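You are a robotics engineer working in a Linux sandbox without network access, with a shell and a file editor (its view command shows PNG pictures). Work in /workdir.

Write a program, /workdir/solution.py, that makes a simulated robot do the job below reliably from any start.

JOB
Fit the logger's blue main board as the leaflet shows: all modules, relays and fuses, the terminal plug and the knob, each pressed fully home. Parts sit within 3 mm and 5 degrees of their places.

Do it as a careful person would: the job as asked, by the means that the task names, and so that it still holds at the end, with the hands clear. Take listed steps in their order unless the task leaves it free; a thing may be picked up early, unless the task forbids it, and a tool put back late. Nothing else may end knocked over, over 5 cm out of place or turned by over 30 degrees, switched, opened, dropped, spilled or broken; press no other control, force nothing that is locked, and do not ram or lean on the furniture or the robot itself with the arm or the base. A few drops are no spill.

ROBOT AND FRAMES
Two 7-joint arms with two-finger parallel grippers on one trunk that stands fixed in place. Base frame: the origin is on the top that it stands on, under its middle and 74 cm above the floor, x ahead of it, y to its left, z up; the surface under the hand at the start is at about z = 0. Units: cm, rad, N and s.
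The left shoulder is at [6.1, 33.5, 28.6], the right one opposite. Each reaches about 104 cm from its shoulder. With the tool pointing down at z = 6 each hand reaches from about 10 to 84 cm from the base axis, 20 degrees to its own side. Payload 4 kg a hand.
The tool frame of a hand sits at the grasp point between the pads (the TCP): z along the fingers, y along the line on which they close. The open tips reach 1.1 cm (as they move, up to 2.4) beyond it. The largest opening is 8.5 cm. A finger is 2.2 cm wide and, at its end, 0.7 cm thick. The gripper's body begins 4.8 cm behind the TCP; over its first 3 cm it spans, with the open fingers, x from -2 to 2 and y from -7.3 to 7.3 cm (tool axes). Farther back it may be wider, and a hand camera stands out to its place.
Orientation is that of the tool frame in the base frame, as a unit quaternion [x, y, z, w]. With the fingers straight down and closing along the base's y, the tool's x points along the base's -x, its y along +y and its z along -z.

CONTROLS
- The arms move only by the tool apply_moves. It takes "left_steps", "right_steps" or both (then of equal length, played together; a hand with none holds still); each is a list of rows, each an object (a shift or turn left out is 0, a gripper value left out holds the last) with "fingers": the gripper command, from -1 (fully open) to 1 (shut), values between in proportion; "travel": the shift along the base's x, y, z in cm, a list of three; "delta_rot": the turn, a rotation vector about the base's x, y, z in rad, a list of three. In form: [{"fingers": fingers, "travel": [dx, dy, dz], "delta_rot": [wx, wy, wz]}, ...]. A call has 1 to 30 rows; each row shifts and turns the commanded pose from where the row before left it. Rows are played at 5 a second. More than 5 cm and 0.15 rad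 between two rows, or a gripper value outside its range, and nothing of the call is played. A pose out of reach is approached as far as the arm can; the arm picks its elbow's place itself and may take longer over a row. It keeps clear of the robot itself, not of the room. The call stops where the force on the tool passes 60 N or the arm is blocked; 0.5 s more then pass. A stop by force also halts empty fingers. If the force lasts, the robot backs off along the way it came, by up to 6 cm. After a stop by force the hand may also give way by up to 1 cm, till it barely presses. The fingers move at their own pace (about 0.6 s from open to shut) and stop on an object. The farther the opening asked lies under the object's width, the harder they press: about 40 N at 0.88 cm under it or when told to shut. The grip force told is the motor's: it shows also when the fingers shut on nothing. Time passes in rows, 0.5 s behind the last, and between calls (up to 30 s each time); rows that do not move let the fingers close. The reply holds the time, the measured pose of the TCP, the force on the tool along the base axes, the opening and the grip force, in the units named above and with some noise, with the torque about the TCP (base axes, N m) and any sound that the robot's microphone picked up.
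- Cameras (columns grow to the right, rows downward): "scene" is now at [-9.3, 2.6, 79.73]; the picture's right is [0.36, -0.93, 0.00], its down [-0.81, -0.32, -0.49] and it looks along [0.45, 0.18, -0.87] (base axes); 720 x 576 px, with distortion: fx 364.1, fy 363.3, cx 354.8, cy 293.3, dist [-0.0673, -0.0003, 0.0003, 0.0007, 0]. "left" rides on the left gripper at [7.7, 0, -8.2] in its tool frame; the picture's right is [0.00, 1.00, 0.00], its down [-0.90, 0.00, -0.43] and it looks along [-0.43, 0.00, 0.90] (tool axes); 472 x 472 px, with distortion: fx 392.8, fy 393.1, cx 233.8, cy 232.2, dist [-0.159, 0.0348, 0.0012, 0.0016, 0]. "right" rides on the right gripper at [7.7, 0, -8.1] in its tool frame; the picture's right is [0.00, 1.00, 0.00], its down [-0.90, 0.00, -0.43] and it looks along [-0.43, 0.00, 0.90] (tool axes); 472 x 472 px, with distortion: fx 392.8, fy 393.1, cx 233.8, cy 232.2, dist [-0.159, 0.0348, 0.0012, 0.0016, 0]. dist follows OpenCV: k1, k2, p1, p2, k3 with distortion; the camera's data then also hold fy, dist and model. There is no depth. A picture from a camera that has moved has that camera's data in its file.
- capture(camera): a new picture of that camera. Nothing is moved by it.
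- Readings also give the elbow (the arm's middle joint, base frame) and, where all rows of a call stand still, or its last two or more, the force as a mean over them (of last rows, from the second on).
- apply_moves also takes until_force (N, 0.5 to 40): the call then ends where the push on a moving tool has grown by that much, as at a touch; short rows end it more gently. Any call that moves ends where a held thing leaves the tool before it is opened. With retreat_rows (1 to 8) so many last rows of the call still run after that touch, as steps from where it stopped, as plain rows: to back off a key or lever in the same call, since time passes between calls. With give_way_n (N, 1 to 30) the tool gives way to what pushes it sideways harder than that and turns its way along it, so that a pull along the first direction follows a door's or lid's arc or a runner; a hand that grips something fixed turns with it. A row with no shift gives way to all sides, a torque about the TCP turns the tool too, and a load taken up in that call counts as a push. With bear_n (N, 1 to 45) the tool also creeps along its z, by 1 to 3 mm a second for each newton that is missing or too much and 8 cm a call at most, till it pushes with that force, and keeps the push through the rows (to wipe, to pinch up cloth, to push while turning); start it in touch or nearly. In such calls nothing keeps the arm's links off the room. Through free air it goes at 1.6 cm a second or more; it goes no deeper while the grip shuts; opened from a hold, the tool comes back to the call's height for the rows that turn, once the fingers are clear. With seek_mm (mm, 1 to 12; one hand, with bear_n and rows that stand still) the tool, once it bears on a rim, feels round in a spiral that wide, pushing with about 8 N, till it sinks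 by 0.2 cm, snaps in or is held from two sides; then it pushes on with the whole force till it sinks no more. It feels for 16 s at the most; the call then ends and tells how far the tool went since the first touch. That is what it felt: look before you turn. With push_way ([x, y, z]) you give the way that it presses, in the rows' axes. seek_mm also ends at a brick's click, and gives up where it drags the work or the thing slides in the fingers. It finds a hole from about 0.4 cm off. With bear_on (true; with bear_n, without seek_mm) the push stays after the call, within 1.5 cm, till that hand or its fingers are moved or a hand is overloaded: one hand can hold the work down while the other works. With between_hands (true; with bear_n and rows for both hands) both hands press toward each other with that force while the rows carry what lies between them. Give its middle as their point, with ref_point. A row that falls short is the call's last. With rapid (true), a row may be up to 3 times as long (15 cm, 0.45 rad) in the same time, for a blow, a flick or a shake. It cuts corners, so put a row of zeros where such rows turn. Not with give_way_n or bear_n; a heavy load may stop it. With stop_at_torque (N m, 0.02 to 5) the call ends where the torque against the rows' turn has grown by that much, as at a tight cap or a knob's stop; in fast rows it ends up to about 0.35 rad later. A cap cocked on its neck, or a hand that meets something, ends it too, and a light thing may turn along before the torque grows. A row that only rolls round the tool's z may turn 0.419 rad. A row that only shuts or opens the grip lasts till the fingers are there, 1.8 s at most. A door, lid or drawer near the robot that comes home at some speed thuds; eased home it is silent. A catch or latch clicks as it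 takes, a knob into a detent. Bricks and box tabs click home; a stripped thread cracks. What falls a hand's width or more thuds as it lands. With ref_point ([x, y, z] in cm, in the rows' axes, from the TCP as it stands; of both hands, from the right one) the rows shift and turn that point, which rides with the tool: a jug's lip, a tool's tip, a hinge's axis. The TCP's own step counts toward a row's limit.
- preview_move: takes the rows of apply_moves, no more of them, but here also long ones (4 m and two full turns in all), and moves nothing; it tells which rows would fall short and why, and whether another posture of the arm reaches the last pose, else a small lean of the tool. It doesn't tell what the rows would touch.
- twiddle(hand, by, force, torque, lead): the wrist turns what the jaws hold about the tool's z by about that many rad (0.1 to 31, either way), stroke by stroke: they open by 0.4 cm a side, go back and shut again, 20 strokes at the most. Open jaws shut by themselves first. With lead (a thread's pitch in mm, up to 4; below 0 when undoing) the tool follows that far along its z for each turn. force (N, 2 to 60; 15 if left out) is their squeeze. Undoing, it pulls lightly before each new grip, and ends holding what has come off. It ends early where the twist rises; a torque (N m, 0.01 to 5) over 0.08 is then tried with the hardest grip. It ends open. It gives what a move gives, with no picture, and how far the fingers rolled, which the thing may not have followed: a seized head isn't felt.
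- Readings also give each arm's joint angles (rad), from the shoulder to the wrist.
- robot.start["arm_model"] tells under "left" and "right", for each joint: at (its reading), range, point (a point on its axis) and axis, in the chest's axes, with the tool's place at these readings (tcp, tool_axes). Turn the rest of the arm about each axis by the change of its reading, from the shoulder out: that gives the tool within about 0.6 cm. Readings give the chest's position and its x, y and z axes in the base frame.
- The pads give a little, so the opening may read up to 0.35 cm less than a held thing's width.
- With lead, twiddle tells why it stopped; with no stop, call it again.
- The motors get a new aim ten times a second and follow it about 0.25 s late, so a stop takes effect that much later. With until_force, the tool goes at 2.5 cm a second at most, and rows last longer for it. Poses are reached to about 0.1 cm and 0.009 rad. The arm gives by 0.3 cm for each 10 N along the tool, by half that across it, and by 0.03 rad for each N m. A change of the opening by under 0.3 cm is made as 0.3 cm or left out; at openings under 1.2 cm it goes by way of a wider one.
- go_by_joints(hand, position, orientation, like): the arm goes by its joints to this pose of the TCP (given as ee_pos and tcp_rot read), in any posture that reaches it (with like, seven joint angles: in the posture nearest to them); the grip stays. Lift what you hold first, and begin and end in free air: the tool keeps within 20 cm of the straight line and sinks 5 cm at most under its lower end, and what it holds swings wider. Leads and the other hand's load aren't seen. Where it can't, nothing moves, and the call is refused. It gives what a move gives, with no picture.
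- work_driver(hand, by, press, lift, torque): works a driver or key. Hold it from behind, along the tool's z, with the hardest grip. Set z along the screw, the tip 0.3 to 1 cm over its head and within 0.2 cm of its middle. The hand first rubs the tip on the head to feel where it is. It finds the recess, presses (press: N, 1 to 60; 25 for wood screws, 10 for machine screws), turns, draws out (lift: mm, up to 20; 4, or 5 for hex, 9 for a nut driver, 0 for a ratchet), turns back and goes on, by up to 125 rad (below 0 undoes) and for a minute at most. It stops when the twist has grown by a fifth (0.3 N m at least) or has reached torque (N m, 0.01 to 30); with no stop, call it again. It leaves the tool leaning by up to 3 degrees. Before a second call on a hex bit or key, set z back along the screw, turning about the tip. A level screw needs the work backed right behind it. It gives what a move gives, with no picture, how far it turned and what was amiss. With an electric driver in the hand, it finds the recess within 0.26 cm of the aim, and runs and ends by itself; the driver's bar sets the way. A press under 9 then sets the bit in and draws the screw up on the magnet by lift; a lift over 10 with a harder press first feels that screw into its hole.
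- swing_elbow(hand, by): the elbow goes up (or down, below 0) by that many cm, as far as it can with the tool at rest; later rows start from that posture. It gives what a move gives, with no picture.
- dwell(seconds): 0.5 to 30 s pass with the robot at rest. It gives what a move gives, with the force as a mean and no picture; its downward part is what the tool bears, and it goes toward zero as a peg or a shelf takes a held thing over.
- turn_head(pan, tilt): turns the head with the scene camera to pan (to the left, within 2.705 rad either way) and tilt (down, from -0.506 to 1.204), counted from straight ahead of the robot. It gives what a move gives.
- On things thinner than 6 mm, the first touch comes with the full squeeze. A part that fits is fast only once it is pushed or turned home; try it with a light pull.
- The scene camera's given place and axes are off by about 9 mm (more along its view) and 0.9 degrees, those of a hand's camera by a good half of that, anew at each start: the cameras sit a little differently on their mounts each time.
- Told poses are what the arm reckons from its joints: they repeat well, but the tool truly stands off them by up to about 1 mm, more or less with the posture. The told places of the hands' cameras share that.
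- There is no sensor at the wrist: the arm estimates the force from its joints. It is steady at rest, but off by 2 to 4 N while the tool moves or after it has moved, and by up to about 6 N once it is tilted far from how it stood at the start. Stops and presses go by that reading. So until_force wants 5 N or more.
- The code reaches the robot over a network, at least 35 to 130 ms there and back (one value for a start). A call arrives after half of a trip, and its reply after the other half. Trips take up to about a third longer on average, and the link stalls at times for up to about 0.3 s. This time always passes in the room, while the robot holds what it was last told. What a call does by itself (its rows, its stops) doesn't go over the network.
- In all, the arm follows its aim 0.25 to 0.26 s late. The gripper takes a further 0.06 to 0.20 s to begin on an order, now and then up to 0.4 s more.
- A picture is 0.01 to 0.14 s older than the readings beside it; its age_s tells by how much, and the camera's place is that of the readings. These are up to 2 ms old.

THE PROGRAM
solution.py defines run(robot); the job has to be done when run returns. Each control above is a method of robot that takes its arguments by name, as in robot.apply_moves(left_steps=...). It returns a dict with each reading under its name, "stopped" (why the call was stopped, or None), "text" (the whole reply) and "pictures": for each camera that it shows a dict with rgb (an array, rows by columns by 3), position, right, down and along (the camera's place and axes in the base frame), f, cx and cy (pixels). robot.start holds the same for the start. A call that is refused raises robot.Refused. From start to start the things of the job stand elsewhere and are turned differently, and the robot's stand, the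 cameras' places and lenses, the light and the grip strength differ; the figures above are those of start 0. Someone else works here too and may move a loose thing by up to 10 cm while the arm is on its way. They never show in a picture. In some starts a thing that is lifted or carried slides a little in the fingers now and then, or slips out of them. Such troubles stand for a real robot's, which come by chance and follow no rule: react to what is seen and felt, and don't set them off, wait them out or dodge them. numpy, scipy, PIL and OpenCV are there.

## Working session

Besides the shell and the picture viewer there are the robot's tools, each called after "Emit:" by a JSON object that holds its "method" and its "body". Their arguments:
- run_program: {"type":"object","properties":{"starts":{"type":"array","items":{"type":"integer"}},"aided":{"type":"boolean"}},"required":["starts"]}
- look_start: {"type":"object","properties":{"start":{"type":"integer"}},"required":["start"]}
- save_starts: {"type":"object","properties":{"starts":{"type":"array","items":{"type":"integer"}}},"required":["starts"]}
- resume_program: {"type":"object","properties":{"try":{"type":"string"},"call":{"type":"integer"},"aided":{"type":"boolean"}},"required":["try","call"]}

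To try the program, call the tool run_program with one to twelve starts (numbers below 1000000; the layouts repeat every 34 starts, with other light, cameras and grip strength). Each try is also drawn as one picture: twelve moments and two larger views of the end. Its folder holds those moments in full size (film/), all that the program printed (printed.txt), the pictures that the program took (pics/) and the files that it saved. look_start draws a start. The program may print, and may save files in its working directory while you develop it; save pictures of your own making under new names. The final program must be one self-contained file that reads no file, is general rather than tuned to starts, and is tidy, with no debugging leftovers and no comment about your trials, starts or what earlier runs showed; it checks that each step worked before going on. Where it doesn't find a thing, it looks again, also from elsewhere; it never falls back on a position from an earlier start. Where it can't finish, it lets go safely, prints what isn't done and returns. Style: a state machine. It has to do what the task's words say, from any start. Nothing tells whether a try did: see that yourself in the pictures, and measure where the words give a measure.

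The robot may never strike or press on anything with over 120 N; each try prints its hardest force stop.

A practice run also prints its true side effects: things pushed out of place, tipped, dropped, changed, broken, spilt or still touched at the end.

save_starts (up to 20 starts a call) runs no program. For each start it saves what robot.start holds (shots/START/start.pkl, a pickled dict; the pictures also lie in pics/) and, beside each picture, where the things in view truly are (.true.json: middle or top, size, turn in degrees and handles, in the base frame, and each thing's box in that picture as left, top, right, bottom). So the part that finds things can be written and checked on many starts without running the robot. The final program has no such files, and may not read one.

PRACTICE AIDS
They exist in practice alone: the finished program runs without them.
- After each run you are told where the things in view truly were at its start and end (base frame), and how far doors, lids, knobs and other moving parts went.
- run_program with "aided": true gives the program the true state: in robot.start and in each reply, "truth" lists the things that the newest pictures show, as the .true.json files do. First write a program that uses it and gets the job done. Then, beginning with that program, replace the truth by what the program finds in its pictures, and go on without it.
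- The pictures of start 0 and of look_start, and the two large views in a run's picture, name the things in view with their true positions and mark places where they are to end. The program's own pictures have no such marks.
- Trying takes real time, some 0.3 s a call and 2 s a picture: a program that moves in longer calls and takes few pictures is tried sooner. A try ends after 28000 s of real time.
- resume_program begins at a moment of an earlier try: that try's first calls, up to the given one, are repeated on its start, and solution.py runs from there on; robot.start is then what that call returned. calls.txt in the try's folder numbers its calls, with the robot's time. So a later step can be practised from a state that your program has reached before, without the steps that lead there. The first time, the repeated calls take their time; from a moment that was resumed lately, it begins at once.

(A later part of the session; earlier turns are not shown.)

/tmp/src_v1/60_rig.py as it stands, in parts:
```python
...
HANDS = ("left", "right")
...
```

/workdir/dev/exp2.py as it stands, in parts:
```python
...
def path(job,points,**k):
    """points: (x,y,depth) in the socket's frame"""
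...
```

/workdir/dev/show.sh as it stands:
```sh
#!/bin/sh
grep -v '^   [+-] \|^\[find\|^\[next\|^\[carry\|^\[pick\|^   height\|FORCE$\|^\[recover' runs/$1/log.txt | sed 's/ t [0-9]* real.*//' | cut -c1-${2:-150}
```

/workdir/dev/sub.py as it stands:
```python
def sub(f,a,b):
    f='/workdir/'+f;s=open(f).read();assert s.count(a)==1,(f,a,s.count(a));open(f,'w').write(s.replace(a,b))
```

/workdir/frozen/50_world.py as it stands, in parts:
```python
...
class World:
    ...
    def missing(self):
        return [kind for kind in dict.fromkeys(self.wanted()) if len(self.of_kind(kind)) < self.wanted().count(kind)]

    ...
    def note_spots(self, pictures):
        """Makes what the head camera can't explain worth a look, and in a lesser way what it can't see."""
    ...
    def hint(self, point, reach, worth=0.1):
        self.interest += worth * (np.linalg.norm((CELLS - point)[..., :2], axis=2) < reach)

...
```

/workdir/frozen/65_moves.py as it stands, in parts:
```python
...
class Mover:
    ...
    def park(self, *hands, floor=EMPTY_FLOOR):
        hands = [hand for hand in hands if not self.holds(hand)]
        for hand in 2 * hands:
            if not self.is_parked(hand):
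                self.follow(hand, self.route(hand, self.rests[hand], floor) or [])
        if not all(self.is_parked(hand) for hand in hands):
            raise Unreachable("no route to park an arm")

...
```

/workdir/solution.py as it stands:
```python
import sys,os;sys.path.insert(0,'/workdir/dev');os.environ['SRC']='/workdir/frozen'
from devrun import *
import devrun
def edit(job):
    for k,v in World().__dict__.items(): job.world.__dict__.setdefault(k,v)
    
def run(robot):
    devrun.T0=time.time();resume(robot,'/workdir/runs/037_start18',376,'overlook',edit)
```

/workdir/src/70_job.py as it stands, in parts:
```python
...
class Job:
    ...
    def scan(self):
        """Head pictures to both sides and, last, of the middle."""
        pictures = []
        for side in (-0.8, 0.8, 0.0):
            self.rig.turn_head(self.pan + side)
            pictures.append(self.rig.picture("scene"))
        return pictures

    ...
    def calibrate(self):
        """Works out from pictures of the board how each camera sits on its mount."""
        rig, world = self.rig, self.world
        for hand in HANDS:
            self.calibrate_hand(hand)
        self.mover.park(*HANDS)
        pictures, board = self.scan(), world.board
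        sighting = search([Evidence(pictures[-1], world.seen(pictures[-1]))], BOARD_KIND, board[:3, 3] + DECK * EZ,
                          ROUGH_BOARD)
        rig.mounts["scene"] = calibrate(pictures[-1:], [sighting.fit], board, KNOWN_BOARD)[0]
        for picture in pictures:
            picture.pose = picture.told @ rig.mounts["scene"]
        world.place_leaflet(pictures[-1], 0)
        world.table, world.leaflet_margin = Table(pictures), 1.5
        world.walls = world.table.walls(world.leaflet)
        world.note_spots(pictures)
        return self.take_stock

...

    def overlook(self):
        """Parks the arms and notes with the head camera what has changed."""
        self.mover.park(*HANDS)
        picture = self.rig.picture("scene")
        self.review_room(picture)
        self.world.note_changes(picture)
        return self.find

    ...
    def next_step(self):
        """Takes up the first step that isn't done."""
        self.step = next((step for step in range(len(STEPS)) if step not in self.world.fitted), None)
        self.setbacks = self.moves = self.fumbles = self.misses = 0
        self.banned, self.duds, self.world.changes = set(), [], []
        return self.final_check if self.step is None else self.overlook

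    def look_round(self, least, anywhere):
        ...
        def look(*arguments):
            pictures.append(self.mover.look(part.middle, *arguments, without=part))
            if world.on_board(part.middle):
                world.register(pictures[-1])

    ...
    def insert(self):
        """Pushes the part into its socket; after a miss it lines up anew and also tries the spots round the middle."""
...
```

```bash
cd /workdir; cat > /tmp/e.py <<'EOF'
import sys;sys.path.insert(0,'dev')
from sub import sub
f='src/70_job.py'
sub(f,'''    def overlook(self):
''','''    def rescan(self):
        """Parks the arms and makes all that the head camera can't explain worth a look."""
        self.mover.park(*HANDS)
        self.world.note_spots(self.scan())

    def overlook(self):
''')
sub(f,'''        return self.final_check if self.step is None else self.overlook
''','''        if self.step is None:
            return self.final_check
        if self.kind in self.world.missing():
            self.rescan()
        return self.overlook
''')
sub(f,'''            self.mover.park(*HANDS)
            world.note_spots(self.scan())
            world.hint(world.board''','''            self.rescan()
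            world.hint(world.board''')
EOF
python3 /tmp/e.py; cat src/65_moves.py src/60_rig.py; cat dev/use_dev.sh; cat dev/hooks.py | head -120
```

```text
# ---------------------------------------------------------------------------- moving and looking

CARRYING_FLOOR, EMPTY_FLOOR, UNSEEN_FLOOR = 5.0, 9.0, 30.0


@dataclass
class Hold:
    """A part in a hand: its pose in the tool frame, and its model as the hand's camera saw it when it was gripped."""
    hand: str
    part: Thing
    width: float
    offset: np.ndarray
    model: Model


def pinched(offset, grip):
    """A part's pose in the tool frame once the pads have centred it and turned it flat between them."""
    planned = inverse(grip)
    step = difference(offset, planned, planned[:3, 3])
    return nudge(step * (1, 0, 1, 0, 1, 0), planned[:3, 3]) @ planned


def view_poses(point, distance, slants):
    """Camera poses that look at a point from these angles off the vertical, from all sides and with all rolls."""
    ways = [level(side) * np.sin(slant) + EZ * np.cos(slant) for slant in slants
            for side in (np.arange(12) * np.pi / 6 if slant else [0])]
    return np.array([pose(lifting(way).T @ turn(EZ * roll) @ turn(EX * np.pi), point + distance * way)
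                     for way in ways for roll in EIGHTHS])


def sameness(pictures, point):
    """The cost of camera poses that would show a point from the same side as earlier pictures do."""
    sides = np.reshape([unit(picture.eye - point) for picture in pictures], (-1, 3))
    return lambda cameras: 8 * np.maximum(unit(cameras[:, :3, 3] - point) @ sides.T - 0.6, 0).sum(1)


class Mover:
    """Moves the arms through what is known of the world; one works while the other is parked."""

    def __init__(self, rig, world):
        self.rig, self.world, self.rests, self.hold = rig, world, {}, None

    def choose_rests(self):
        for hand in HANDS:
            rest = parked(Space(self.rig.chains[hand], self.world.obstacles(), np.empty((0, 4))))
            self.rests[hand] = self.rig.posture(hand) if rest is None else rest

    def space(self, hand, without=None, as_is=False):
        """The room for an arm, with the other one as it is, or else parked or on its way down with a part."""
        other, chains = OTHER[hand], self.rig.chains
        balls = arm_balls(chains[other], self.rig.posture(other) if as_is or self.holds(other) else self.rests[other])
        if self.holds(other) and not as_is:
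            balls = np.vstack([balls + (0, 0, -depth, 0.5) for depth in np.linspace(0, STANDOFF, 3)])
        return Space(chains[hand], self.world.obstacles(without), balls)

    def planner(self, kind, without=None, **options):
        return Planner(kind, {hand: self.space(hand, without) for hand in HANDS},
                       {hand: self.rig.posture(hand) for hand in HANDS}, self.world.table, **options)

    def holds(self, hand):
        return self.hold is not None and self.hold.hand == hand

    def held_place(self):
        return self.rig.tool(self.hold.hand) @ self.hold.offset

    def check_hold(self):
        if self.rig.width(self.hold.hand) < 0.4 * self.hold.width:
            raise Dropped("the fingers are empty")

    def shape(self, hand, margin, width=None):
        load = [self.hold.part.kind.model.solid.moved(self.hold.offset)] if self.holds(hand) else []
        return Boxes.join([hand_boxes(width or self.rig.width(hand), margin), *load])

    def is_parked(self, hand):
        return self.rig.stands_as(hand, self.rests[hand])

    def route(self, hand, goal, floor=EMPTY_FLOOR):
        """Waypoints to a posture, kept low if the hand holds a part; or None."""
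        space = self.space(hand, as_is=True)
        ceilings = (13, 20, np.inf, np.inf, np.inf) if self.holds(hand) else (np.inf, np.inf)
        for band in [(CARRYING_FLOOR if self.holds(hand) else floor, ceiling) for ceiling in ceilings]:
            waypoints = Router(space, self.shape(hand, 0.2), self.rig.posture(hand), goal, *band).route()
            if waypoints:
                return waypoints
        return None

    def follow(self, hand, waypoints):
        for waypoint in waypoints:
            for q in between(self.rig.posture(hand), waypoint, 1.0)[1:]:
                self.rig.take_posture(hand, q)
                if self.holds(hand):
                    self.check_hold()

    def park(self, *hands, floor=EMPTY_FLOOR):
        hands = [hand for hand in hands if not self.holds(hand)]
        for hand in 2 * hands:
            if not self.is_parked(hand):
                self.follow(hand, self.route(hand, self.rests[hand], floor) or [])
        if not all(self.is_parked(hand) for hand in hands):
            raise Unreachable("no route to park an arm")

    def travel(self, hand, goal):
        self.park(OTHER[hand])
        waypoints = self.route(hand, goal)
        if waypoints is None:
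            raise Unreachable("no route for the arm")
        self.follow(hand, waypoints)

    def reach(self, options, width, without=None, margin=1.5, onward=0.0):
        """Goes to the cheapest of several (cost, hand, tool pose) with room for an opening and to sink onward."""
        spaces, found = {hand: self.space(hand, without) for hand in HANDS}, []
        for cost, hand, tool in sorted(options, key=lambda option: option[0]):
            if len(found) >= 40 or (len(found) >= 4 and cost > min(found)[0] - 0.5):
                break
            tools = [tool, raised(tool, -onward)] if onward else [tool]
            shape = self.shape(hand, margin, max(width, self.rig.width(hand)))
            if spaces[hand].hand_gap(tools, shape).min() > 0:
                q, strain = spaces[hand].postures(tools, shape)
                strain += effort(q, self.rig.posture(hand)) + 0.6 * (not self.is_parked(OTHER[hand]))
                found += [(cost + strain.min(), hand, q[strain.argmin()].tolist())] if len(q) else []
        for _, hand, q in sorted(found)[:3]:
            with suppress(Unreachable):
                self.travel(hand, np.array(q))
                self.rig.open(hand, width)
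                return hand
        raise Unreachable("no posture for the hand")

    def face(self, point, distance, slants, rate=None, hands=HANDS, without=None):
        """Gives a hand's camera a free line of sight to a point; rate gives the cost of each camera pose.

        The side that is liked best changes with the time, so that a second look is not spoilt by the same glare.
        """
        cameras = np.vstack([view_poses(point, distance * farther, slants) for farther in (1.0, 1.17, 1.4)])
        costs = np.repeat((0.0, 0.8, 1.8), len(cameras) // 3) + (rate(cameras) if rate else 0)
        costs += 0.8 * cameras[:, :3, 2] @ level(self.rig.reply["time"])
        around = self.world.obstacles(without)
        around = around[around.distance(point)[0] > 0.3]
        costs += 6 * (around.entry(point, cameras[:, :3, 3] - point).min(1) < 1)
        options = []
        for hand in hands:
            tools = cameras @ inverse(self.rig.cameras[hand] @ self.rig.mounts[hand])
            high = hand_boxes(FULL_OPENING, 0).bottoms(tools) > 4.3
            options += [(cost + 1 + tool[2, 2], hand, tool) for cost, tool in zip(costs[high], tools[high])]
        return self.reach(options, FULL_OPENING)

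    def look(self, *view, **options):
        return self.rig.picture(self.face(*view, **options))

    def watch(self, place):
        """Lets the free hand face the held part's way to a place, across the line of sight of the other hand."""
        hand, model, rig = self.hold.hand, self.hold.part.kind.model, self.rig
        place = raised(place, self.hold.part.kind.lead + 0.8)
        tool, middle, points = place @ inverse(self.hold.offset), carry(place, model.middle), carry(place, model.points)
        screen = Boxes.join([self.world.obstacles(), model.boxes.grown(-0.003).moved(place),
                             hand_boxes(rig.width(hand), 1.0, 0.2).moved(tool)]).near(middle, 20)
        own_line = unit((tool @ rig.cameras[hand])[:3, 3] - middle)

        def rate(cameras):
            eyes = cameras[::8, :3, 3]
            worth = np.array([(screen.entry(eye, points - eye).min(1) > 1).sum() for eye in eyes])
            worth = worth * (1 - (unit(eyes - middle) @ own_line) ** 2)
            return np.repeat(6 * (1 - worth / worth.max()), 8)

        self.face(middle, 24, (0.85, 1.05, 1.25), rate, (OTHER[hand],))
# ---------------------------------------------------------------------------- the robot

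GIVE = 0.05         # how far the arm gives for each newton


class Setback(Exception):
    """A move or a check did not come out as it should."""


class Dropped(Setback):
    """The part has left the fingers."""


class Unreachable(Setback):
    """No arm can get there."""


class Rig:
    """The robot's controls, with its latest readings, the commanded tool poses (aims) and the cameras' mounts."""

    def __init__(self, robot):
        self.robot, self.reply, self.snapped = robot, robot.start, False
        chest = np.array(robot.start["chest position"])
        self.chains = {hand: Chain(robot.start["arm_model"][hand], chest) for hand in HANDS}
        self.mounts = {camera: np.eye(4) for camera in (*HANDS, "scene")}
        self.gains = dict.fromkeys(self.mounts)
        self.aims = {hand: self.tool(hand) for hand in HANDS}
        self.cameras = {hand: inverse(self.tool(hand)) @ Picture(robot.start["pictures"][hand]).told for hand in HANDS}

    def call(self, control, **arguments):
        try:
            self.reply = getattr(self.robot, control)(**arguments)
        except self.robot.Refused as refusal:
            raise Unreachable(f"{control} was refused: {refusal}") from None
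        self.snapped |= "snap" in str(self.reply.get("heard"))
        stopped = self.reply["stopped"]
        if stopped:
            self.aims = {hand: self.tool(hand) for hand in HANDS}
            if "left the tool" in stopped:
                raise Dropped("it has slipped out of the fingers")
        return stopped

    def posture(self, hand):
        return np.array(self.reply[hand + "_joint angles"])

    def tool(self, hand):
        return pose(Rotation.from_quat(self.reply[hand + "_tcp_rot"]).as_matrix(), self.reply[hand + "_ee_pos"])

    def width(self, hand):
        return float(np.clip(self.reply[hand + "_width"], 0, FULL_OPENING))

    def stands_as(self, hand, q):
        """Whether the joints of an arm are where a posture puts them."""
        actual, planned = self.chains[hand].forward([self.posture(hand), q])[0]
        return np.linalg.norm(actual - planned, axis=1).max() < 4 and np.abs(self.posture(hand) - q)[3:].max() < 0.3

    def picture(self, camera):
        hands = [hand_boxes(self.width(hand), 0.15)[:8] if hand == camera else hand_boxes(self.width(hand), 1.0, 0.2)
                 for hand in HANDS]
        blind = Boxes.join([MAST.grown(0.3), *(boxes.moved(self.tool(hand)) for hand, boxes in zip(HANDS, hands))])
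        limbs = np.vstack([arm_balls(self.chains[hand], self.posture(hand))[:-2] for hand in HANDS]) + (0, 0, 0, 0.4)
        data = self.robot.capture(camera=camera)["pictures"][camera]
        picture = Picture(data, self.mounts[camera], self.gains[camera], blind, limbs)
        self.gains[camera] = picture.gain
        return picture

    def turn_head(self, pan):
        self.call("turn_head", pan=float(pan), tilt=1.1)

    def rows(self, hand, rows, **options):
        return self.call("apply_moves", **{hand + "_steps": rows}, **options)

    def open(self, hand, width):
        """Sets the fingers; a width of 0 shuts them with full force."""
        if width == 0 or abs(width - self.width(hand)) > 0.25:
            self.rows(hand, [{"fingers": float(np.clip(1 - 2 * width / FULL_OPENING, -1, 1))}])

    def glide(self, hand, target, step=1.5, **options):
        """Moves the tool straight to a pose; tells why it stopped, if it did."""
        start = self.aims[hand]
        way = difference(target, start, start[:3, 3])
        shift, swing = way[:3], way[3:]
        count = int(np.clip(np.ceil(max(np.linalg.norm(shift) / step, np.linalg.norm(swing) / 0.08)), 1, 30))
        legs = np.diff(np.linspace(0, shift, count + 1).round(2), axis=0)
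        stopped = self.rows(hand, [{"travel": leg.tolist(), "delta_rot": (swing / count).tolist()} for leg in legs],
                            **options)
        if not stopped:
            self.aims[hand] = target
        elif "row's line" in stopped:
            done = (self.tool(hand) - start)[:3, 3] @ shift / max(shift @ shift, 1e-6)
            self.aims[hand] = nudge(np.r_[shift * done, swing * np.clip(done, 0, 1)], start[:3, 3]) @ start
        return stopped

    def rise(self, hand, height, step=1.5, **options):
        return self.glide(hand, raised(self.aims[hand], height), step, **options)

    def sink(self, hand, target, force):
        """Glides down to a pose in two legs, the last one slow, unless it meets something; tells how far it is off."""
        way = self.aims[hand][:3, 3] - target[:3, 3]
        near = pose(place=way * min(1, 1.5 / np.linalg.norm(way))) @ target
        if not self.glide(hand, near, 0.5, until_force=force):
            self.glide(hand, target, 0.3, until_force=force)
        return np.linalg.norm((self.tool(hand) - target)[:3, 3])

    def seek(self, hand, force):
        """Lets a tool that is in touch feel round for a hole while it presses down."""
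        self.rows(hand, [{"travel": [0, 0, 0]}] * 2, bear_n=force, seek_mm=2, push_way=[0, 0, -1])
        self.aims[hand] = self.tool(hand)

    def ease_off(self, hand):
        """Takes the load off a tool that presses down."""
        lag = (self.tool(hand) - self.aims[hand])[2, 3]
        if lag > 0.08:
            self.rise(hand, lag)

    def take_posture(self, hand, q, splits=2):
        """Goes to a posture by the joints; a leg that is refused is split, and its pieces at last are made by rows."""
        tool, stopped = self.chains[hand].tool_pose(q), None
        try:
            stopped = self.call("go_by_joints", hand=hand, position=tool[:3, 3].tolist(), like=q.tolist(),
                                orientation=Rotation.from_matrix(tool[:3, :3]).as_quat().tolist())
        except Unreachable:
            if splits:
                for goal in ((self.posture(hand) + q) / 2, q):
                    self.take_posture(hand, goal, splits - 1)
            else:
                stopped = self.glide(hand, tool)
        if stopped:
            raise Setback(stopped)
        self.aims[hand] = tool
        if not self.stands_as(hand, q):
            raise Unreachable("the arm took another posture than planned")
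# use_dev.sh ["DROP dict"] [seed]
rm -rf /workdir/frozen; cp -r /workdir/src /workdir/frozen
printf 'import sys,os\nos.environ["SRC"]="/workdir/frozen"\nos.environ["DROP"]="%s"\nos.environ["SEED"]="%s"\nsys.path.insert(0,"/workdir/dev")\nfrom devrun import run\n' "${1:-None}" "${2:-0}" > /workdir/solution.py
EXTRA_STATES=['line_up','approach','overlook','watch']
def sg(s): return 'g%.1f q%.2f s%.2f n%d sc%.2f'%(s.gain,s.quality,s.fit.support,s.fit.count,s.score)
after(World,'place_board',lambda r,w,p:print('   board',r and (pp(r.place),sg(r),tru(BOARD_KIND,r.place))))
LL=[None]
def leaf(r,w,*a):
    if w.leaflet is not LL[0]: print('   leaflet',w.leaflet is not None and pp(w.leaflet));LL[0]=w.leaflet
after(World,'place_leaflet',leaf)
after(World,'note_changes',lambda r,w,p:w.changes and print('   changes',np.array(w.changes).round(1).tolist(),'pic',rec().pics))
after(None,'calibrate',lambda r,p,f,b,pr:print('   calib sup %.2f'%f[-1].support,difference(r[0],np.eye(4))*(1,1,1,57,57,57),pp(r[1])))
_obs=World.observe
def observe(w,p,busy=None):
    old=list(w.loose);t=time.time();_obs(w,p,busy)
    for x in w.loose:
        if x not in old: print('   + %s %s%s pic %d'%(nm(x.kind),pp(x.place),tru(x.kind,x.place),rec().pics))
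    for x in old:
        if x not in w.loose: print('   - %s %s%s pic %d'%(nm(x.kind),pp(x.place),tru(x.kind,x.place),rec().pics))
World.observe=observe
after(World,'measure',lambda r,w,part,p:print('   measure %s %s %s lead %.2f%s pic %d'%(nm(part.kind),pp(r[0].place),sg(r[0]),r[1],tru(part.kind,r[0].place),rec().pics)))
after(World,'settle',lambda r,w,part,*a:print('   settle',part.where,pp(part.place),tru(part.kind,part.place)))
after(World,'confirm',lambda r,w,part,p:print('   confirm',r,pp(part.place),tru(part.kind,part.place),'pic',rec().pics))
after(World,'sight_board',lambda r,w,p:print('   sight_board',None if r is None else difference(inverse(w.board)@r,np.eye(4))*(1,1,1,57,57,57),'sup %.2f n %d'%(LAST[0].support,LAST[0].count)))
after(World,'height_over_seat',lambda r,w,step,p,*a:print('   height',step,r if r is None else '%.2f'%r,' | '.join('%.2f '%(x.place-w.seat(step))[2,3]+sg(x) for x in EXM[-3:]),'pic',rec().pics))
EXM=[]
after(None,'examine',lambda r,*a,**k:EXM.__setitem__(slice(None),EXM[-2:]+[r]))
LAST=[None]
after(None,'fit_pose',lambda r,*a,**k:LAST.__setitem__(0,r))
def tl(T): return '%d%s'%(np.degrees(np.arccos(np.clip(-T[2,2],-1,1)))+.5,'' if abs(T[2,0])<.05 else 'h' if T[2,0]>0 else 'l')
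after(Planner,'plan',lambda m,pl,st,*a:print('   plan',m and '%s w%.2f %s>%s %s %s cost %.1f'%(m.hand,m.width,tl(st.place@m.grip),tl(m.end.place@m.grip),m.end.where,pp(m.end.place),m.cost)))
after(Planner,'tumble',lambda m,pl,st:print('   tumble',m and '%s w%.2f rough %d %s>%s %s fall %.1f lands %.0f'%(m.hand,m.width,m.rough,tl(st.place@m.grip),tl(m.end.place@m.grip),pp(m.end.place),pl.kind.model.solid.moved(m.end.place).bottom(),np.degrees(np.arccos(pl.kind.landing(m.end.place[None,2,:3])[0,2])))))
def rows_log(r,rig,hand,rows,**k):
    j=J[0];s=''
    if j.mover.hold and j.move and j.mover.held_place()[2,3]-j.move.end.place[2,3]<2.2 and np.linalg.norm((j.mover.held_place()-j.move.end.place)[:2,3])<1:
        e=j.move.end.place;print('     #%d rel'%rec().n,difference(inverse(e)@j.mover.held_place(),np.eye(4))*(1,1,1,57,57,57),'F',rig.reply[hand+'_contact_force'],'w',rig.width(hand),'%.0fN'%k['until_force'] if 'until_force' in k else 'seek' if k else '')
    elif len(rows)==1 and rows[0].get('fingers')==1: print('     #%d shut w %.2f F %s'%(rec().n,rig.width(hand),rig.reply[hand+'_contact_force']))
after(Rig,'rows',rows_log)

def tin(tool,place,model):
    c=carry(place,model.middle);T=[t for t in rec().truth if NAMES.get(t['name'])==nm(J[0].kind)]
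    if not T: return ''
    t=min(T,key=lambda t:np.linalg.norm(t['centre']-c));return 'TRUE d%s y%.0f/%.0f t%.0f/%.0f'%(c-t['centre'],t['yaw'],np.degrees(heading(place[:3,0])),t['tilt'],np.degrees(np.arccos(np.clip(place[2,2],-1,1))))
def dd(r,tool,place,model): return difference(inverse(tool)@r.place,inverse(tool)@place,carry(inverse(tool)@place,model.middle))*(1,1,1,57,57,57)
after(None,'fit_held',lambda r,p,m,tool,place:print('   held',dd(r,tool,place,m),'sup %.2f n %d pic %d'%(r.support,r.count,rec().pics),tin(tool,r.place,m)))
after(None,'fit_gripped',lambda r,p,m,tool,place:print('   gripped',dd(r[0],tool,place,m),'sup %.2f n %d marks %d pic %d'%(r[0].support,r[0].count,len(r[1].points),rec().pics),tin(tool,r[0].place,m)))

DROP=eval(os.environ.get('DROP','None'))
DR=np.random.default_rng(int(os.environ.get('SEED','0')));DROPPED={}
_carry=Job.carry
def carry_and_drop(job):
    """practice only: lets the part fall on the way, to exercise the recovery"""
    if DROP and DROPPED.get(job.step,0)<DROP.get('each',1) and job.step in DROP.get('steps',range(10)) and (job.move.end.where=='board' or not DROP.get('board')):
        DROPPED[job.step]=DROPPED.get(job.step,0)+1;m=job.mover;h=job.move.hand
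        way=m.route(h,job.move.postures[1])
        if way:
            qs=np.vstack([between(a,b,.05) for a,b in zip([job.rig.posture(h)]+way,way)])
            P=job.rig.chains[h].forward(qs)[2]@m.hold.offset
            ok=np.arange(1,len(qs))
            if DROP.get('board'): ok=[k for k in ok if np.all(np.abs(carry(inverse(job.world.board),P[k,:3,3])[:2])<(12.5,8))] or ok[-1:]
            m.travel(h,qs[DR.choice(ok)]);print('  ** DROP at',pp(m.held_place()));job.rig.open(h,job.rig.width(h)+1.2)
            job.rig.call('dwell',seconds=1.5);raise Dropped('dropped for practice')
    return _carry(job)
Job.carry=carry_and_drop

after(None,'fit_watched',lambda r,p,m,o,tool,place,before:print('   watched',dd(r,tool,before,m),'sup %.2f n %d pic %d'%(r.support,r.count,rec().pics),tin(tool,r.place,m)))
```

```bash
cd /workdir; sh dev/use_dev.sh; cat solution.py
```

```text
import sys,os
os.environ["SRC"]="/workdir/frozen"
os.environ["DROP"]="None"
os.environ["SEED"]="0"
sys.path.insert(0,"/workdir/dev")
from devrun import run
```

Emit:
{"method": "run_program", "body": {"starts": [34,43,44,35], "aided": true}}

```text
start 34: the program ran to its end; ended at 1572 s after 713 calls; force stops 0; side effects: none; picture: runs/039_start34/film.png
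truly, at the start (base frame, cm): blue main board middle [40.9, 26.6, 2.1], turned -145.0 degrees; display module middle [41.2, 56.6, 0.9], turned 70.0 degrees; controller module middle [37.1, 46.5, 0.9], turned -58.0 degrees; red driver module middle [31.3, 4.8, 1.4], turned 144.0 degrees; purple shunt module middle [6.7, 23.6, 1.0], turned 62.0 degrees; orange relay middle [28.8, 38.0, 1.1], turned -173.0 degrees; orange relay middle [18.2, 17.8, 1.1], turned 158.0 degrees; red blade fuse middle [63.8, 32.4, 0.2], turned -11.0 degrees; blue blade fuse middle [50.7, 40.8, 0.2], turned 107.0 degrees; green terminal plug middle [23.5, 20.7, 0.8], turned 40.0 degrees; silver knob middle [18.3, 29.8, 0.9], turned -160.0 degrees; logger leaflet middle [51.6, 1.3, 13.3], turned -137.0 degrees; fuse stand middle [59.4, 48.8, 0.6], turned -135.0 degrees
truly, at the end (base frame, cm): blue main board middle [40.9, 26.6, 2.1], turned -145.0 degrees; display module middle [48.2, 27.0, 3.0], turned -145.0 degrees; controller module middle [45.6, 31.5, 3.0], turned -146.0 degrees; red driver module middle [41.9, 22.7, 3.4], turned -145.0 degrees; purple shunt module middle [39.4, 27.3, 3.0], turned -145.0 degrees; orange relay middle [37.4, 19.1, 4.0], turned -145.0 degrees; orange relay middle [34.9, 22.7, 4.0], turned -146.0 degrees; red blade fuse middle [45.0, 36.0, 3.3], turned 35.0 degrees; blue blade fuse middle [41.7, 33.7, 3.2], turned 35.0 degrees; green terminal plug middle [37.3, 30.5, 3.2], turned -145.0 degrees; silver knob middle [32.2, 25.9, 3.9], turned -133.0 degrees
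All parts are fitted.SUMMARY calls 713 pics 712 t 1572 real 1088 (robot 836) fitted 10 setbacks 6:inspect:an't be made out x2;

start 43: the program ran to its end; ended at 1542 s after 739 calls; force stops 0; side effects: none; picture: runs/039_start43/film.png
truly, at the start (base frame, cm): blue main board middle [45.7, 12.2, 2.1], turned -150.0 degrees; display module middle [87.4, 15.4, 0.9], turned -22.0 degrees; controller module middle [67.7, -4.1, 0.9], turned 99.0 degrees; red driver module middle [26.4, 1.2, 1.4], turned -76.0 degrees; purple shunt module middle [21.5, 18.8, 1.0], turned -125.0 degrees; orange relay middle [49.4, -6.3, 1.1], turned -126.0 degrees; orange relay middle [20.6, -1.2, 1.1], turned -87.0 degrees; red blade fuse middle [66.4, 8.9, 0.2], turned 32.0 degrees; blue blade fuse middle [73.1, 10.7, 0.2], turned -115.0 degrees; green terminal plug middle [16.4, 7.3, 0.8], turned -33.0 degrees; silver knob middle [4.7, 21.5, 0.9], turned -8.0 degrees; logger leaflet middle [49.8, -25.0, 13.3], turned -177.0 degrees; fuse stand middle [76.5, 2.5, 0.6], turned 180.0 degrees
truly, at the end (base frame, cm): blue main board middle [45.7, 12.2, 2.1], turned -150.0 degrees; display module middle [53.0, 12.1, 3.0], turned -150.0 degrees; controller module middle [50.7, 16.8, 3.0], turned -150.0 degrees; red driver module middle [46.4, 8.2, 3.4], turned -150.0 degrees; purple shunt module middle [44.3, 13.0, 3.1], turned -149.0 degrees; orange relay middle [41.6, 5.0, 4.0], turned -150.0 degrees; orange relay middle [39.4, 8.8, 4.0], turned -150.0 degrees; red blade fuse middle [50.4, 21.2, 3.2], turned 31.0 degrees; blue blade fuse middle [47.0, 19.2, 3.2], turned 30.0 degrees; green terminal plug middle [42.3, 16.4, 3.2], turned -150.0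 degrees; silver knob middle [36.9, 12.2, 3.9], turned -172.0 degrees
All parts are fitted.SUMMARY calls 739 pics 736 t 1542 real 1103 (robot 875) fitted 10 setbacks 0:line_up: for the fingers x1; 0:inspect:ger where it was x1; 4:approach: it was measured x1; 4:inspect:ger where it was x1; 4:carry:t of the fingers x1;

start 44: the program ran to its end; ended at 1411 s after 665 calls; force stops 0; side effects: none; picture: runs/039_start44/film.png
truly, at the start (base frame, cm): blue main board middle [23.2, -18.6, 2.1], turned -100.0 degrees; display module middle [31.9, 3.9, 0.9], turned -6.0 degrees; controller module middle [1.7, -9.7, 0.9], turned -132.0 degrees; red driver module middle [-0.4, -25.1, 1.4], turned -50.0 degrees; purple shunt module middle [34.9, -44.8, 1.0], turned 119.0 degrees; orange relay middle [22.3, -42.5, 1.1], turned -139.0 degrees; orange relay middle [28.8, -54.9, 1.1], turned 120.0 degrees; red blade fuse middle [14.4, -2.0, 0.2], turned -76.0 degrees; blue blade fuse middle [13.4, 2.8, 0.2], turned 16.0 degrees; green terminal plug middle [7.0, -52.8, 0.8], turned -13.0 degrees; silver knob middle [24.3, -36.3, 0.9], turned -135.0 degrees; logger leaflet middle [49.8, -24.6, 13.3], turned -95.0 degrees
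truly, at the end (base frame, cm): blue main board middle [23.2, -18.6, 2.1], turned -100.0 degrees; display module middle [28.0, -13.2, 3.0], turned -100.0 degrees; controller module middle [22.9, -11.9, 2.9], turned -99.0 degrees; red driver module middle [26.7, -20.7, 3.4], turned -100.0 degrees; purple shunt module middle [21.7, -19.2, 3.1], turned -100.0 degrees; orange relay middle [21.8, -25.7, 4.0], turned -100.0 degrees; orange relay middle [26.2, -26.4, 4.0], turned -100.0 degrees; red blade fuse middle [19.3, -9.2, 3.1], turned -100.0 degrees; blue blade fuse middle [18.7, -13.2, 3.2], turned 79.0 degrees; green terminal plug middle [17.9, -18.5, 3.2], turned -100.0 degrees; silver knob middle [17.6, -25.4, 3.9], turned -141.0 degrees
All parts are fitted.SUMMARY calls 665 pics 663 t 1411 real 947 (robot 741) fitted 10 setbacks

start 35: the program ran to its end; ended at 1960 s after 913 calls; force stops 0; side effects: none; picture: runs/039_start35/film.png
truly, at the start (base frame, cm): blue main board middle [25.8, 3.4, 2.1], turned 93.0 degrees; display module middle [23.1, 33.9, 0.9], turned 8.0 degrees; controller module middle [11.8, 20.0, 0.9], turned -168.0 degrees; red driver module middle [33.1, -30.9, 1.4], turned -114.0 degrees; purple shunt module middle [27.3, -39.2, 1.0], turned 161.0 degrees; orange relay middle [23.5, -13.1, 1.1], turned 67.0 degrees; orange relay middle [22.0, -31.3, 1.1], turned 56.0 degrees; red blade fuse middle [48.8, 31.3, 0.2], turned 105.0 degrees; blue blade fuse middle [17.0, 27.5, 0.2], turned -79.0 degrees; green terminal plug middle [16.5, -24.6, 0.8], turned -82.0 degrees; silver knob middle [22.4, -19.4, 0.9], turned -155.0 degrees; logger leaflet middle [50.4, -16.9, 13.3], turned -89.0 degrees
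truly, at the end (base frame, cm): blue main board middle [25.8, 3.4, 2.1], turned 93.0 degrees; display module middle [22.3, -3.0, 3.0], turned 93.0 degrees; controller module middle [27.5, -3.1, 2.9], turned 93.0 degrees; red driver module middle [21.9, 4.6, 3.4], turned 93.0 degrees; purple shunt module middle [27.1, 4.2, 3.0], turned 93.0 degrees; orange relay middle [25.5, 10.6, 4.0], turned 94.0 degrees; orange relay middle [21.1, 10.4, 4.0], turned 93.0 degrees; red blade fuse middle [31.6, -4.9, 3.3], turned 92.0 degrees; blue blade fuse middle [31.4, -0.9, 3.2], turned 93.0 degrees; green terminal plug middle [31.0, 4.5, 3.2], turned 93.0 degrees; silver knob middle [29.7, 11.2, 3.9], turned 90.0 degrees
All parts are fitted.SUMMARY calls 913 pics 910 t 1960 real 1271 (robot 983) fitted 10 setbacks 2:carry:t of the fingers x1; 3:line_up:t of the fingers x1; 3:inspect:ger where it was x1; 5:carry:t of the fingers x2;
```

```bash
cd /workdir; cat dev/around.sh; sh dev/around.sh 039_start34 "made out" 25 12 200 | head -120
```

```text
#!/bin/sh
# around.sh RUN "pattern" before after
sh dev/show.sh $1 ${5:-135} | grep -v '^\[overlook\|^   leaflet' | grep -B${3:-6} -A${4:-0} "SETBACK in $2"
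```

```bash
cd /workdir; sh dev/around.sh 039_start43 "for the fingers" 30 50 220 | head -120
```

```text
(no output)
```

```bash
cd /workdir; sh dev/around.sh 039_start34 "inspect" 25 16 200 | head -120
```

```text
   confirm True (21.74 8.98 0.01 y90.3 t0.0)  TRUE d[-0.16 -0.12 -0.05] y91 t0 pic 392
     #396 shut w 2.21 F [-0.4, -0.1, 0.1]
   gripped [ 0.02  0.11 -0.    0.14 -0.    0.01] sup 0.70 n 89 marks 105 pic 397 TRUE d[-0.14 -0.13 -0.05] y90/90 t0/0
[watch] step 5 #400 pic 397
[line_up] step 5 #404 pic 397
   held [-0.13 -0.12  0.    0.11 -0.29 -0.03] sup 0.88 n 80 pic 405 TRUE d[0.02 0.02 0.07] y-146/-146 t0/1
   sight_board [ 0.   -0.03  0.02 -0.15 -0.2   0.22] sup 0.61 n 671
   sight_board [-0.04  0.09 -0.03 -0.04 -0.09  0.09] sup 0.69 n 940
   watched [-0.16 -0.1   0.05 -0.15 -0.   -0.18] sup 0.78 n 194 pic 406 TRUE d[ 0.   -0.01 -0.07] y-146/-145 t0/0
     #407 rel [ 0.03 -0.02  1.49  0.02  0.13 -0.05] F [-0.2, -0.1, 1.6] w 2.21 10N
   held [-0.02 -0.01 -0.01  0.21  0.01 -0.13] sup 0.82 n 66 pic 408 TRUE d[-0.01  0.04 -0.01] y-146/-145 t0/0
   sight_board [ 0.02 -0.04 -0.01 -0.2  -0.26  0.2 ] sup 0.51 n 560
   sight_board [-0.03  0.1  -0.   -0.04  0.    0.12] sup 0.67 n 410
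   watched [-0.07 -0.01  0.06  0.14  0.11  0.01] sup 0.84 n 184 pic 409 TRUE d[-0.05  0.   -0.08] y-146/-145 t0/0
     #410 rel [-0.03 -0.02  1.06 -0.17 -0.02 -0.06] F [-1.7, 0.7, 1.0] w 2.21 7N
[insert] step 5 #410 pic 409
     #411 heard snap
     #411 rel [-0.03 -0.03 -0.01 -0.17 -0.02 -0.16] F [-0.1, 0.4, 3.4] w 2.21 20N
[verify] step 5 #413 pic 409
   sight_board [ 0.04 -0.01 -0.02 -0.29 -0.27  0.18] sup 0.57 n 595
   changes [[37.0, 20.6, 2.7], [41.8, 33.6, 2.7], [45.4, 36.1, 2.7]] pic 430
[inspect] step 6 #433 pic 433
   sight_board [ 0.07 -0.04  0.02 -0.13 -0.22  0.15] sup 0.69 n 826
   sight_board [ 0.08 -0.05 -0.04 -0.27 -0.    0.15] sup 0.55 n 787
   measure red fuse (36.84 31.39 1.36 y130.3 t48.8) g-3.9 q-0.89 s0.28 n60 sc-0.64 lead inf TRUE d[-26.39  -1.43   1.78] y-11 t88 pic 440
  !! SETBACK in inspect step 6 #440: it can't be made out
Setback (red fuse): it can't be made out.
   changes [[37.0, 20.6, 2.7], [41.8, 33.6, 2.7], [45.4, 36.1, 2.7]] pic 443
[inspect] step 6 #446 pic 446
   sight_board [ 0.05 -0.01  0.   -0.16 -0.06  0.08] sup 0.66 n 1095
   sight_board [ 0.01 -0.09 -0.06  0.02 -0.13  0.28] sup 0.51 n 576
   measure red fuse (36.59 23.21 -0.38 y-144.4 t164.0) g0.0 q-1.00 s0.35 n120 sc-0.75 lead inf TRUE d[-27.2   -9.45  -1.49] y-11 t88 pic 456
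  !! SETBACK in inspect step 6 #456: it can't be made out
Setback (red fuse): it can't be made out.
   changes [[37.0, 20.6, 2.7], [41.8, 33.6, 2.7], [45.4, 36.1, 2.7]] pic 459
[inspect] step 6 #461 pic 461
   measure red fuse (63.91 33.22 0.07 y-11.2 t88.1) g16.6 q0.95 s0.83 n287 sc0.89 lead inf TRUE d[-0.07 -0.11 -0.1 ] y-11 t88 pic 467
   settle table (63.95 33.29 0.18 y-11.3 t88.4)  TRUE d[-0.03 -0.04  0.  ] y-11 t88
[plan] step 6 #467 pic 467
   plan left w1.80 3h>3h table (41.33 47.67 0.19 y45.0 t88.4) cost 3.7
[approach] step 6 #468 pic 468
   confirm True (63.92 33.34 0.19 y-11.2 t88.4)  TRUE d[-0.07  0.01  0.01] y-11 t88 pic 472
     #476 shut w 1.82 F [-1.9, -0.2, 2.9]
   gripped [ 0.02 -0.08  0.   -0.73 -0.    0.63] sup 0.74 n 80 marks 103 pic 477 TRUE d[-0.12  0.04  0.03] y-11/-12 t88/88
[set_down] step 6 #479 pic 477
   held [-0.2   0.03  0.34  0.24 -3.92 -0.24] sup 0.83 n 85 pic 480 TRUE d[ 0.05 -0.09 -0.41] y45/44 t88/85
     #481 rel [-0.03  1.75  0.27 -0.12 -0.23 -0.09] F [-0.6, -0.4, 2.3] w 1.82 8N
     #482 rel [-0.    0.31 -0.02 -0.12 -0.13 -0.08] F [-0.8, -1.4, 2.2] w 1.82 8N
     #483 rel [-0.   -0.19  0.01 -0.12 -0.13 -0.08] F [-1.2, -0.9, 1.5] w 1.82 5N
```

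```bash
cd /workdir; sh dev/around.sh 039_start43 "line_up" 30 50 220 | head -120
```

```text
[survey] step None #0 pic 0
   board ('(45.56 12.23 0.00 y-149.9 t0.0)', 'g811.9 q0.86 s0.73 n1331 sc0.79', ' TRUE d[-0.14  0.03  0.05] y-150 t0')
   board ('(45.60 12.06 0.00 y-150.0 t0.0)', 'g809.9 q0.86 s0.73 n1344 sc0.80', ' TRUE d[-0.1  -0.14  0.05] y-150 t0')
[calibrate] step None #18 pic 18
   calib sup 0.83 [ 0.03 -0.11  0.57 -0.    0.    0.  ] (46.13 12.24 0.00 y-150.0 t0.0)
   calib sup 0.86 [-0.3  -0.46  0.41  0.01 -0.12  0.2 ] (45.58 12.26 0.00 y-150.2 t0.0)
   calib sup 0.88 [-0.36 -0.5   0.41 -0.07 -0.   -0.07] (45.57 12.26 0.00 y-149.9 t0.0)
   calib sup 0.90 [-0.37 -0.5   0.4  -0.07 -0.   -0.06] (45.57 12.26 0.00 y-149.9 t0.0)
   calib sup 0.76 [-0.06  0.09 -0.51  0.09  0.26  0.11] (45.37 12.70 -0.00 y-149.0 t0.0)
   calib sup 0.83 [ 0.33  0.03 -0.69  0.2   0.22  0.45] (45.54 12.30 -0.00 y-149.3 t0.0)
   calib sup 0.86 [ 0.35  0.02 -0.69  0.14  0.18  0.56] (45.52 12.29 0.00 y-149.4 t0.0)
   calib sup 0.82 [ 0.39  0.06 -0.7   0.19  0.04  0.8 ] (45.55 12.28 0.01 y-149.7 t0.0)
   calib sup 0.80 [ 0.26 -0.78  0.84 -0.43 -0.3   0.02] (45.55 12.28 0.01 y-149.7 t0.0)
[take_stock] step None #59 pic 59
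[inspect] step 0 #77 pic 77
   measure display (87.27 15.40 -0.12 y-21.9 t0.3) g105.5 q0.70 s0.73 n871 sc0.72 lead 6.79 TRUE d[-0.13  0.01 -0.09] y-22 t0 pic 83
   settle table (87.28 15.39 -0.08 y-21.8 t0.0)  TRUE d[-0.12 -0.01 -0.05] y-22 t0
[plan] step 0 #83 pic 83
   plan left w2.36 25h>25h board (52.82 12.12 2.01 y-149.7 t0.0) cost 4.6
[approach] step 0 #84 pic 84
   confirm True (87.27 15.40 -0.10 y-21.8 t0.0)  TRUE d[-0.13  0.   -0.07] y-22 t0 pic 88
     #92 shut w 2.39 F [1.7, -0.8, 0.5]
   gripped [ 0.   -0.06  0.01  0.03 -0.01  0.04] sup 0.86 n 180 marks 208 pic 93 TRUE d[-0.12  0.04 -0.07] y-22/-22 t0/0
[watch] step 0 #98 pic 93
[line_up] step 0 #101 pic 93
   held [ 0.51 -0.04 -0.79  0.81 -2.5   0.11] sup 0.57 n 116 pic 102 TRUE d[ 0.04 -0.15  0.84] y-149/-149 t0/2
   sight_board [-0.   -0.01  0.05  0.01 -0.04 -0.19] sup 0.69 n 747
   sight_board [-0.04  0.06  0.06 -0.01  0.1   0.01] sup 0.73 n 727
   watched [ 0.05  0.05  0.04 -0.1  -0.03  0.03] sup 0.53 n 362 pic 103 TRUE d[ 0.05 -0.04 -0.11] y-149/-150 t0/0
  !! SETBACK in line_up step 0 #103: there is no room for the fingers
Setback (display): there is no room for the fingers.
   board None
[set_down] step 0 #110 pic 105
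   held [-0.46  0.22  0.75 -0.24  2.08  0.29] sup 1.00 n 161 pic 111 TRUE d[-0.12  0.03 -0.11] y-88/-88 t19/20
     #112 rel [-0.38  0.58  1.57  0.14  0.08 -0.16] F [1.3, -2.0, 0.2] w 2.39 8N
     #113 rel [-0.05  0.08  0.25  0.14  0.08 -0.16] F [1.4, -1.3, 0.1] w 2.39 8N
     #114 rel [ 0.01  0.05 -0.11  0.14  0.08 -0.16] F [2.9, -1.2, 1.7] w 2.39 5N
[inspect] step 0 #116 pic 111
  !! SETBACK in inspect step 0 #120: it is no longer where it was
Setback (display): it is no longer where it was.
[inspect] step 0 #122 pic 122
   measure display (66.55 25.26 -0.15 y-85.9 t0.3) g112.6 q0.78 s0.82 n957 sc0.80 lead 7.17 TRUE d[-0.05  0.06 -0.12] y-86 t0 pic 128
   settle table (66.54 25.27 -0.11 y-85.9 t0.0)  TRUE d[-0.06  0.07 -0.08] y-86 t0
[plan] step 0 #128 pic 128
   plan left w2.36 0>0 board (52.82 12.12 2.01 y-149.7 t0.0) cost 2.3
[approach] step 0 #129 pic 129
   confirm True (66.54 25.27 -0.14 y-85.9 t0.0)  TRUE d[-0.06  0.07 -0.11] y-86 t0 pic 134
     #138 shut w 2.39 F [-1.9, 0.1, -0.3]
   gripped [-0.02 -0.08  0.    0.27  0.01  0.29] sup 0.88 n 264 marks 276 pic 139 TRUE d[-0.05  0.05 -0.11] y-86/-86 t0/0
[watch] step 0 #141 pic 139
[line_up] step 0 #143 pic 139
   held [-0.14 -0.05  0.02  0.08  0.63 -0.  ] sup 0.92 n 247 pic 144 TRUE d[-0.05  0.08 -0.14] y-150/-150 t0/1
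   sight_board [-0.03 -0.01 -0.01 -0.04  0.01 -0.24] sup 0.75 n 459
   sight_board [-0.04 -0.09  0.12  0.07 -0.05  0.03] sup 0.67 n 805
   watched [-0.14 -0.05 -0.01  0.08 -0.01  0.02] sup 0.79 n 541 pic 145 TRUE d[-0.06  0.08 -0.11] y-150/-150 t0/0
     #146 rel [-0.07 -0.03  1.52 -0.28  0.12  0.04] F [1.6, 0.0, -0.1] w 2.39 10N
   held [-0.   -0.01 -0.01 -0.    0.11 -0.12] sup 0.91 n 245 pic 147 TRUE d[-0.12  0.08 -0.14] y-150/-150 t0/0
   sight_board [-0.04 -0.02  0.05 -0.09  0.02 -0.21] sup 0.69 n 200
   sight_board [-0.04 -0.08  0.13  0.07 -0.    0.06] sup 0.70 n 615
   watched [ 0.02 -0.01 -0.07 -0.16  0.01 -0.13] sup 0.82 n 552 pic 148 TRUE d[-0.1   0.09 -0.08] y-150/-150 t0/0
     #149 rel [-0.05 -0.05  1.06 -0.07  0.12  0.15] F [1.5, 0.1, 0.7] w 2.39 7N
[insert] step 0 #149 pic 148
     #150 heard snap
     #150 rel [-0.02  0.   -0.06  0.04  0.09  0.15] F [-2.6, 2.2, 17.3] w 2.39 20N
     #151 rel [-0.02  0.   -0.06  0.04  0.09  0.15] F [2.8, -0.2, 0.7] w 2.39 
[verify] step 0 #153 pic 148
   sight_board [-0.06 -0.01  0.02 -0.03  0.06 -0.23] sup 0.76 n 717
[inspect] step 1 #161 pic 161
   measure controller (67.58 -4.05 -0.08 y99.1 t0.5) g67.0 q0.64 s0.77 n755 sc0.71 lead 22.40 TRUE d[-0.11  0.05 -0.1 ] y99 t0 pic 167
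   settle table (67.58 -4.04 -0.04 y99.2 t0.0)  TRUE d[-0.12  0.06 -0.06] y99 t0
[plan] step 1 #167 pic 167
   plan right w1.70 0>0 board (50.54 16.81 2.01 y-149.7 t0.0) cost 3.1
[approach] step 1 #168 pic 168
   confirm True (67.56 -4.01 -0.06 y99.0 t0.0)  TRUE d[-0.14  0.09 -0.08] y99 t0 pic 172
     #176 shut w 1.69 F [-0.1, 0.8, 0.6]
   gripped [-0.04 -0.09 -0.    0.07  0.02 -0.04] sup 0.74 n 112 marks 135 pic 177 TRUE d[-0.17  0.05 -0.08] y99/99 t0/0
[watch] step 1 #180 pic 177
[line_up] step 1 #181 pic 177
   held [-0.03  0.18  0.01  0.05 -1.46  0.25] sup 0.92 n 119 pic 182 TRUE d[-0.17  0.11 -0.11] y-150/-150 t0/2
   sight_board [ 0.03 -0.04  0.03  0.   -0.13  0.01] sup 0.71 n 544
```

```bash
cd /workdir; cat dev/show.sh; grep -n "" runs/039_start43/log.txt | sed -n 1,400p | grep -A32 "SETBACK in line_up step 0" | cut -c1-200; echo; grep -n "red fuse\|^\[take\|^\[next\|changes" runs/039_start34/log.txt | cut -c1-180 | head -50
```

```text
#!/bin/sh
grep -v '^   [+-] \|^\[find\|^\[next\|^\[carry\|^\[pick\|^   height\|FORCE$\|^\[recover' runs/$1/log.txt | sed 's/ t [0-9]* real.*//' | cut -c1-${2:-150}
49:  !! SETBACK in line_up step 0 #103: there is no room for the fingers
50:Setback (display): there is no room for the fingers.
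51:[recover] step 0 #103 pic 103 t 241 real 188 (robot 115)
52:   board None
53:[carry] step 0 #105 pic 105 t 243 real 195 (robot 116)
54:[set_down] step 0 #110 pic 105 t 261 real 205 (robot 126)
55:   held [-0.46  0.22  0.75 -0.24  2.08  0.29] sup 1.00 n 161 pic 111 TRUE d[-0.12  0.03 -0.11] y-88/-88 t19/20
56:     #112 rel [-0.38  0.58  1.57  0.14  0.08 -0.16] F [1.3, -2.0, 0.2] w 2.39 8N
57:     #113 rel [-0.05  0.08  0.25  0.14  0.08 -0.16] F [1.4, -1.3, 0.1] w 2.39 8N
58:     #114 apply_moves STOP stopped in row 14 (left hand): FORCE
59:     #114 rel [ 0.01  0.05 -0.11  0.14  0.08 -0.16] F [2.9, -1.2, 1.7] w 2.39 5N
60:[inspect] step 0 #116 pic 111 t 272 real 212 (robot 132)
61:   + display (66.55 25.26 -0.01 y-85.8 t0.0) TRUE d[-0.05  0.06  0.03] y-86 t0 pic 120
62:   - display (66.28 25.17 0.69 y-86.7 t20.7) TRUE d[-0.6  -0.2   0.66] y-86 t0 pic 120
63:  !! SETBACK in inspect step 0 #120: it is no longer where it was
64:Setback (display): it is no longer where it was.
65:[recover] step 0 #120 pic 120 t 279 real 223 (robot 136)
66:[overlook] step 0 #120 pic 120 t 279 real 223 (robot 136)
67:[find] step 0 #122 pic 122 t 291 real 228 (robot 140)
68:[inspect] step 0 #122 pic 122 t 291 real 228 (robot 140)
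69:   measure display (66.55 25.26 -0.15 y-85.9 t0.3) g112.6 q0.78 s0.82 n957 sc0.80 lead 7.17 TRUE d[-0.05  0.06 -0.12] y-86 t0 pic 128
70:   settle table (66.54 25.27 -0.11 y-85.9 t0.0)  TRUE d[-0.06  0.07 -0.08] y-86 t0
71:[plan] step 0 #128 pic 128 t 304 real 235 (robot 145)
72:   plan left w2.36 0>0 board (52.82 12.12 2.01 y-149.7 t0.0) cost 2.3
73:[approach] step 0 #129 pic 129 t 304 real 237 (robot 146)
74:   confirm True (66.54 25.27 -0.14 y-85.9 t0.0)  TRUE d[-0.06  0.07 -0.11] y-86 t0 pic 134
75:[pick] step 0 #137 pic 134 t 318 real 243 (robot 152)
76:     #138 shut w 2.39 F [-1.9, 0.1, -0.3]
77:   gripped [-0.02 -0.08  0.    0.27  0.01  0.29] sup 0.88 n 264 marks 276 pic 139 TRUE d[-0.05  0.05 -0.11] y-86/-86 t0/0
78:[carry] step 0 #140 pic 139 t 321 real 245 (robot 154)
79:[watch] step 0 #141 pic 139 t 324 real 248 (robot 157)
80:[line_up] step 0 #143 pic 139 t 330 real 252 (robot 160)
81:   held [-0.14 -0.05  0.02  0.08  0.63 -0.  ] sup 0.92 n 247 pic 144 TRUE d[-0.05  0.08 -0.14] y-150/-150 t0/1

17:[take_stock] step None #58 pic 58 t 138 real 96 (robot 68)
26:[next_step] step None #82 pic 82 t 228 real 176 (robot 102)
60:[next_step] step 0 #125 pic 125 t 319 real 239 (robot 149)
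97:[next_step] step 1 #171 pic 171 t 426 real 312 (robot 207)
130:[next_step] step 2 #214 pic 214 t 520 real 374 (robot 252)
184:[next_step] step 3 #291 pic 291 t 694 real 486 (robot 345)
217:[next_step] step 4 #340 pic 340 t 796 real 552 (robot 401)
267:[next_step] step 5 #421 pic 421 t 962 real 662 (robot 490)
269:   changes [[37.0, 20.6, 2.7], [41.8, 33.6, 2.7], [45.4, 36.1, 2.7]] pic 430
275:   measure red fuse (36.84 31.39 1.36 y130.3 t48.8) g-3.9 q-0.89 s0.28 n60 sc-0.64 lead inf TRUE d[-26.39  -1.43   1.78] y-11 t88 pic 440
277:Setback (red fuse): it can't be made out.
280:   changes [[37.0, 20.6, 2.7], [41.8, 33.6, 2.7], [45.4, 36.1, 2.7]] pic 443
285:   measure red fuse (36.59 23.21 -0.38 y-144.4 t164.0) g0.0 q-1.00 s0.35 n120 sc-0.75 lead inf TRUE d[-27.2   -9.45  -1.49] y-11 t88 pic 456
287:Setback (red fuse): it can't be made out.
290:   changes [[37.0, 20.6, 2.7], [41.8, 33.6, 2.7], [45.4, 36.1, 2.7]] pic 459
292:   + red fuse (63.92 33.30 0.19 y-11.0 t88.4) TRUE d[-0.06 -0.03  0.01] y-11 t88 pic 461
294:   measure red fuse (63.91 33.22 0.07 y-11.2 t88.1) g16.6 q0.95 s0.83 n287 sc0.89 lead inf TRUE d[-0.07 -0.11 -0.1 ] y-11 t88 pic 467
311:   measure red fuse (41.19 47.78 0.03 y44.9 t87.9) g15.0 q0.87 s0.80 n260 sc0.83 lead inf TRUE d[-0.14  0.01 -0.14] y45 t88 pic 491
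340:[next_step] step 6 #524 pic 524 t 1176 real 798 (robot 598)
391:[next_step] step 7 #586 pic 586 t 1303 real 892 (robot 676)
445:[next_step] step 8 #662 pic 662 t 1461 real 1009 (robot 772)
483:[next_step] step 9 #710 pic 710 t 1564 real 1083 (robot 833)
```

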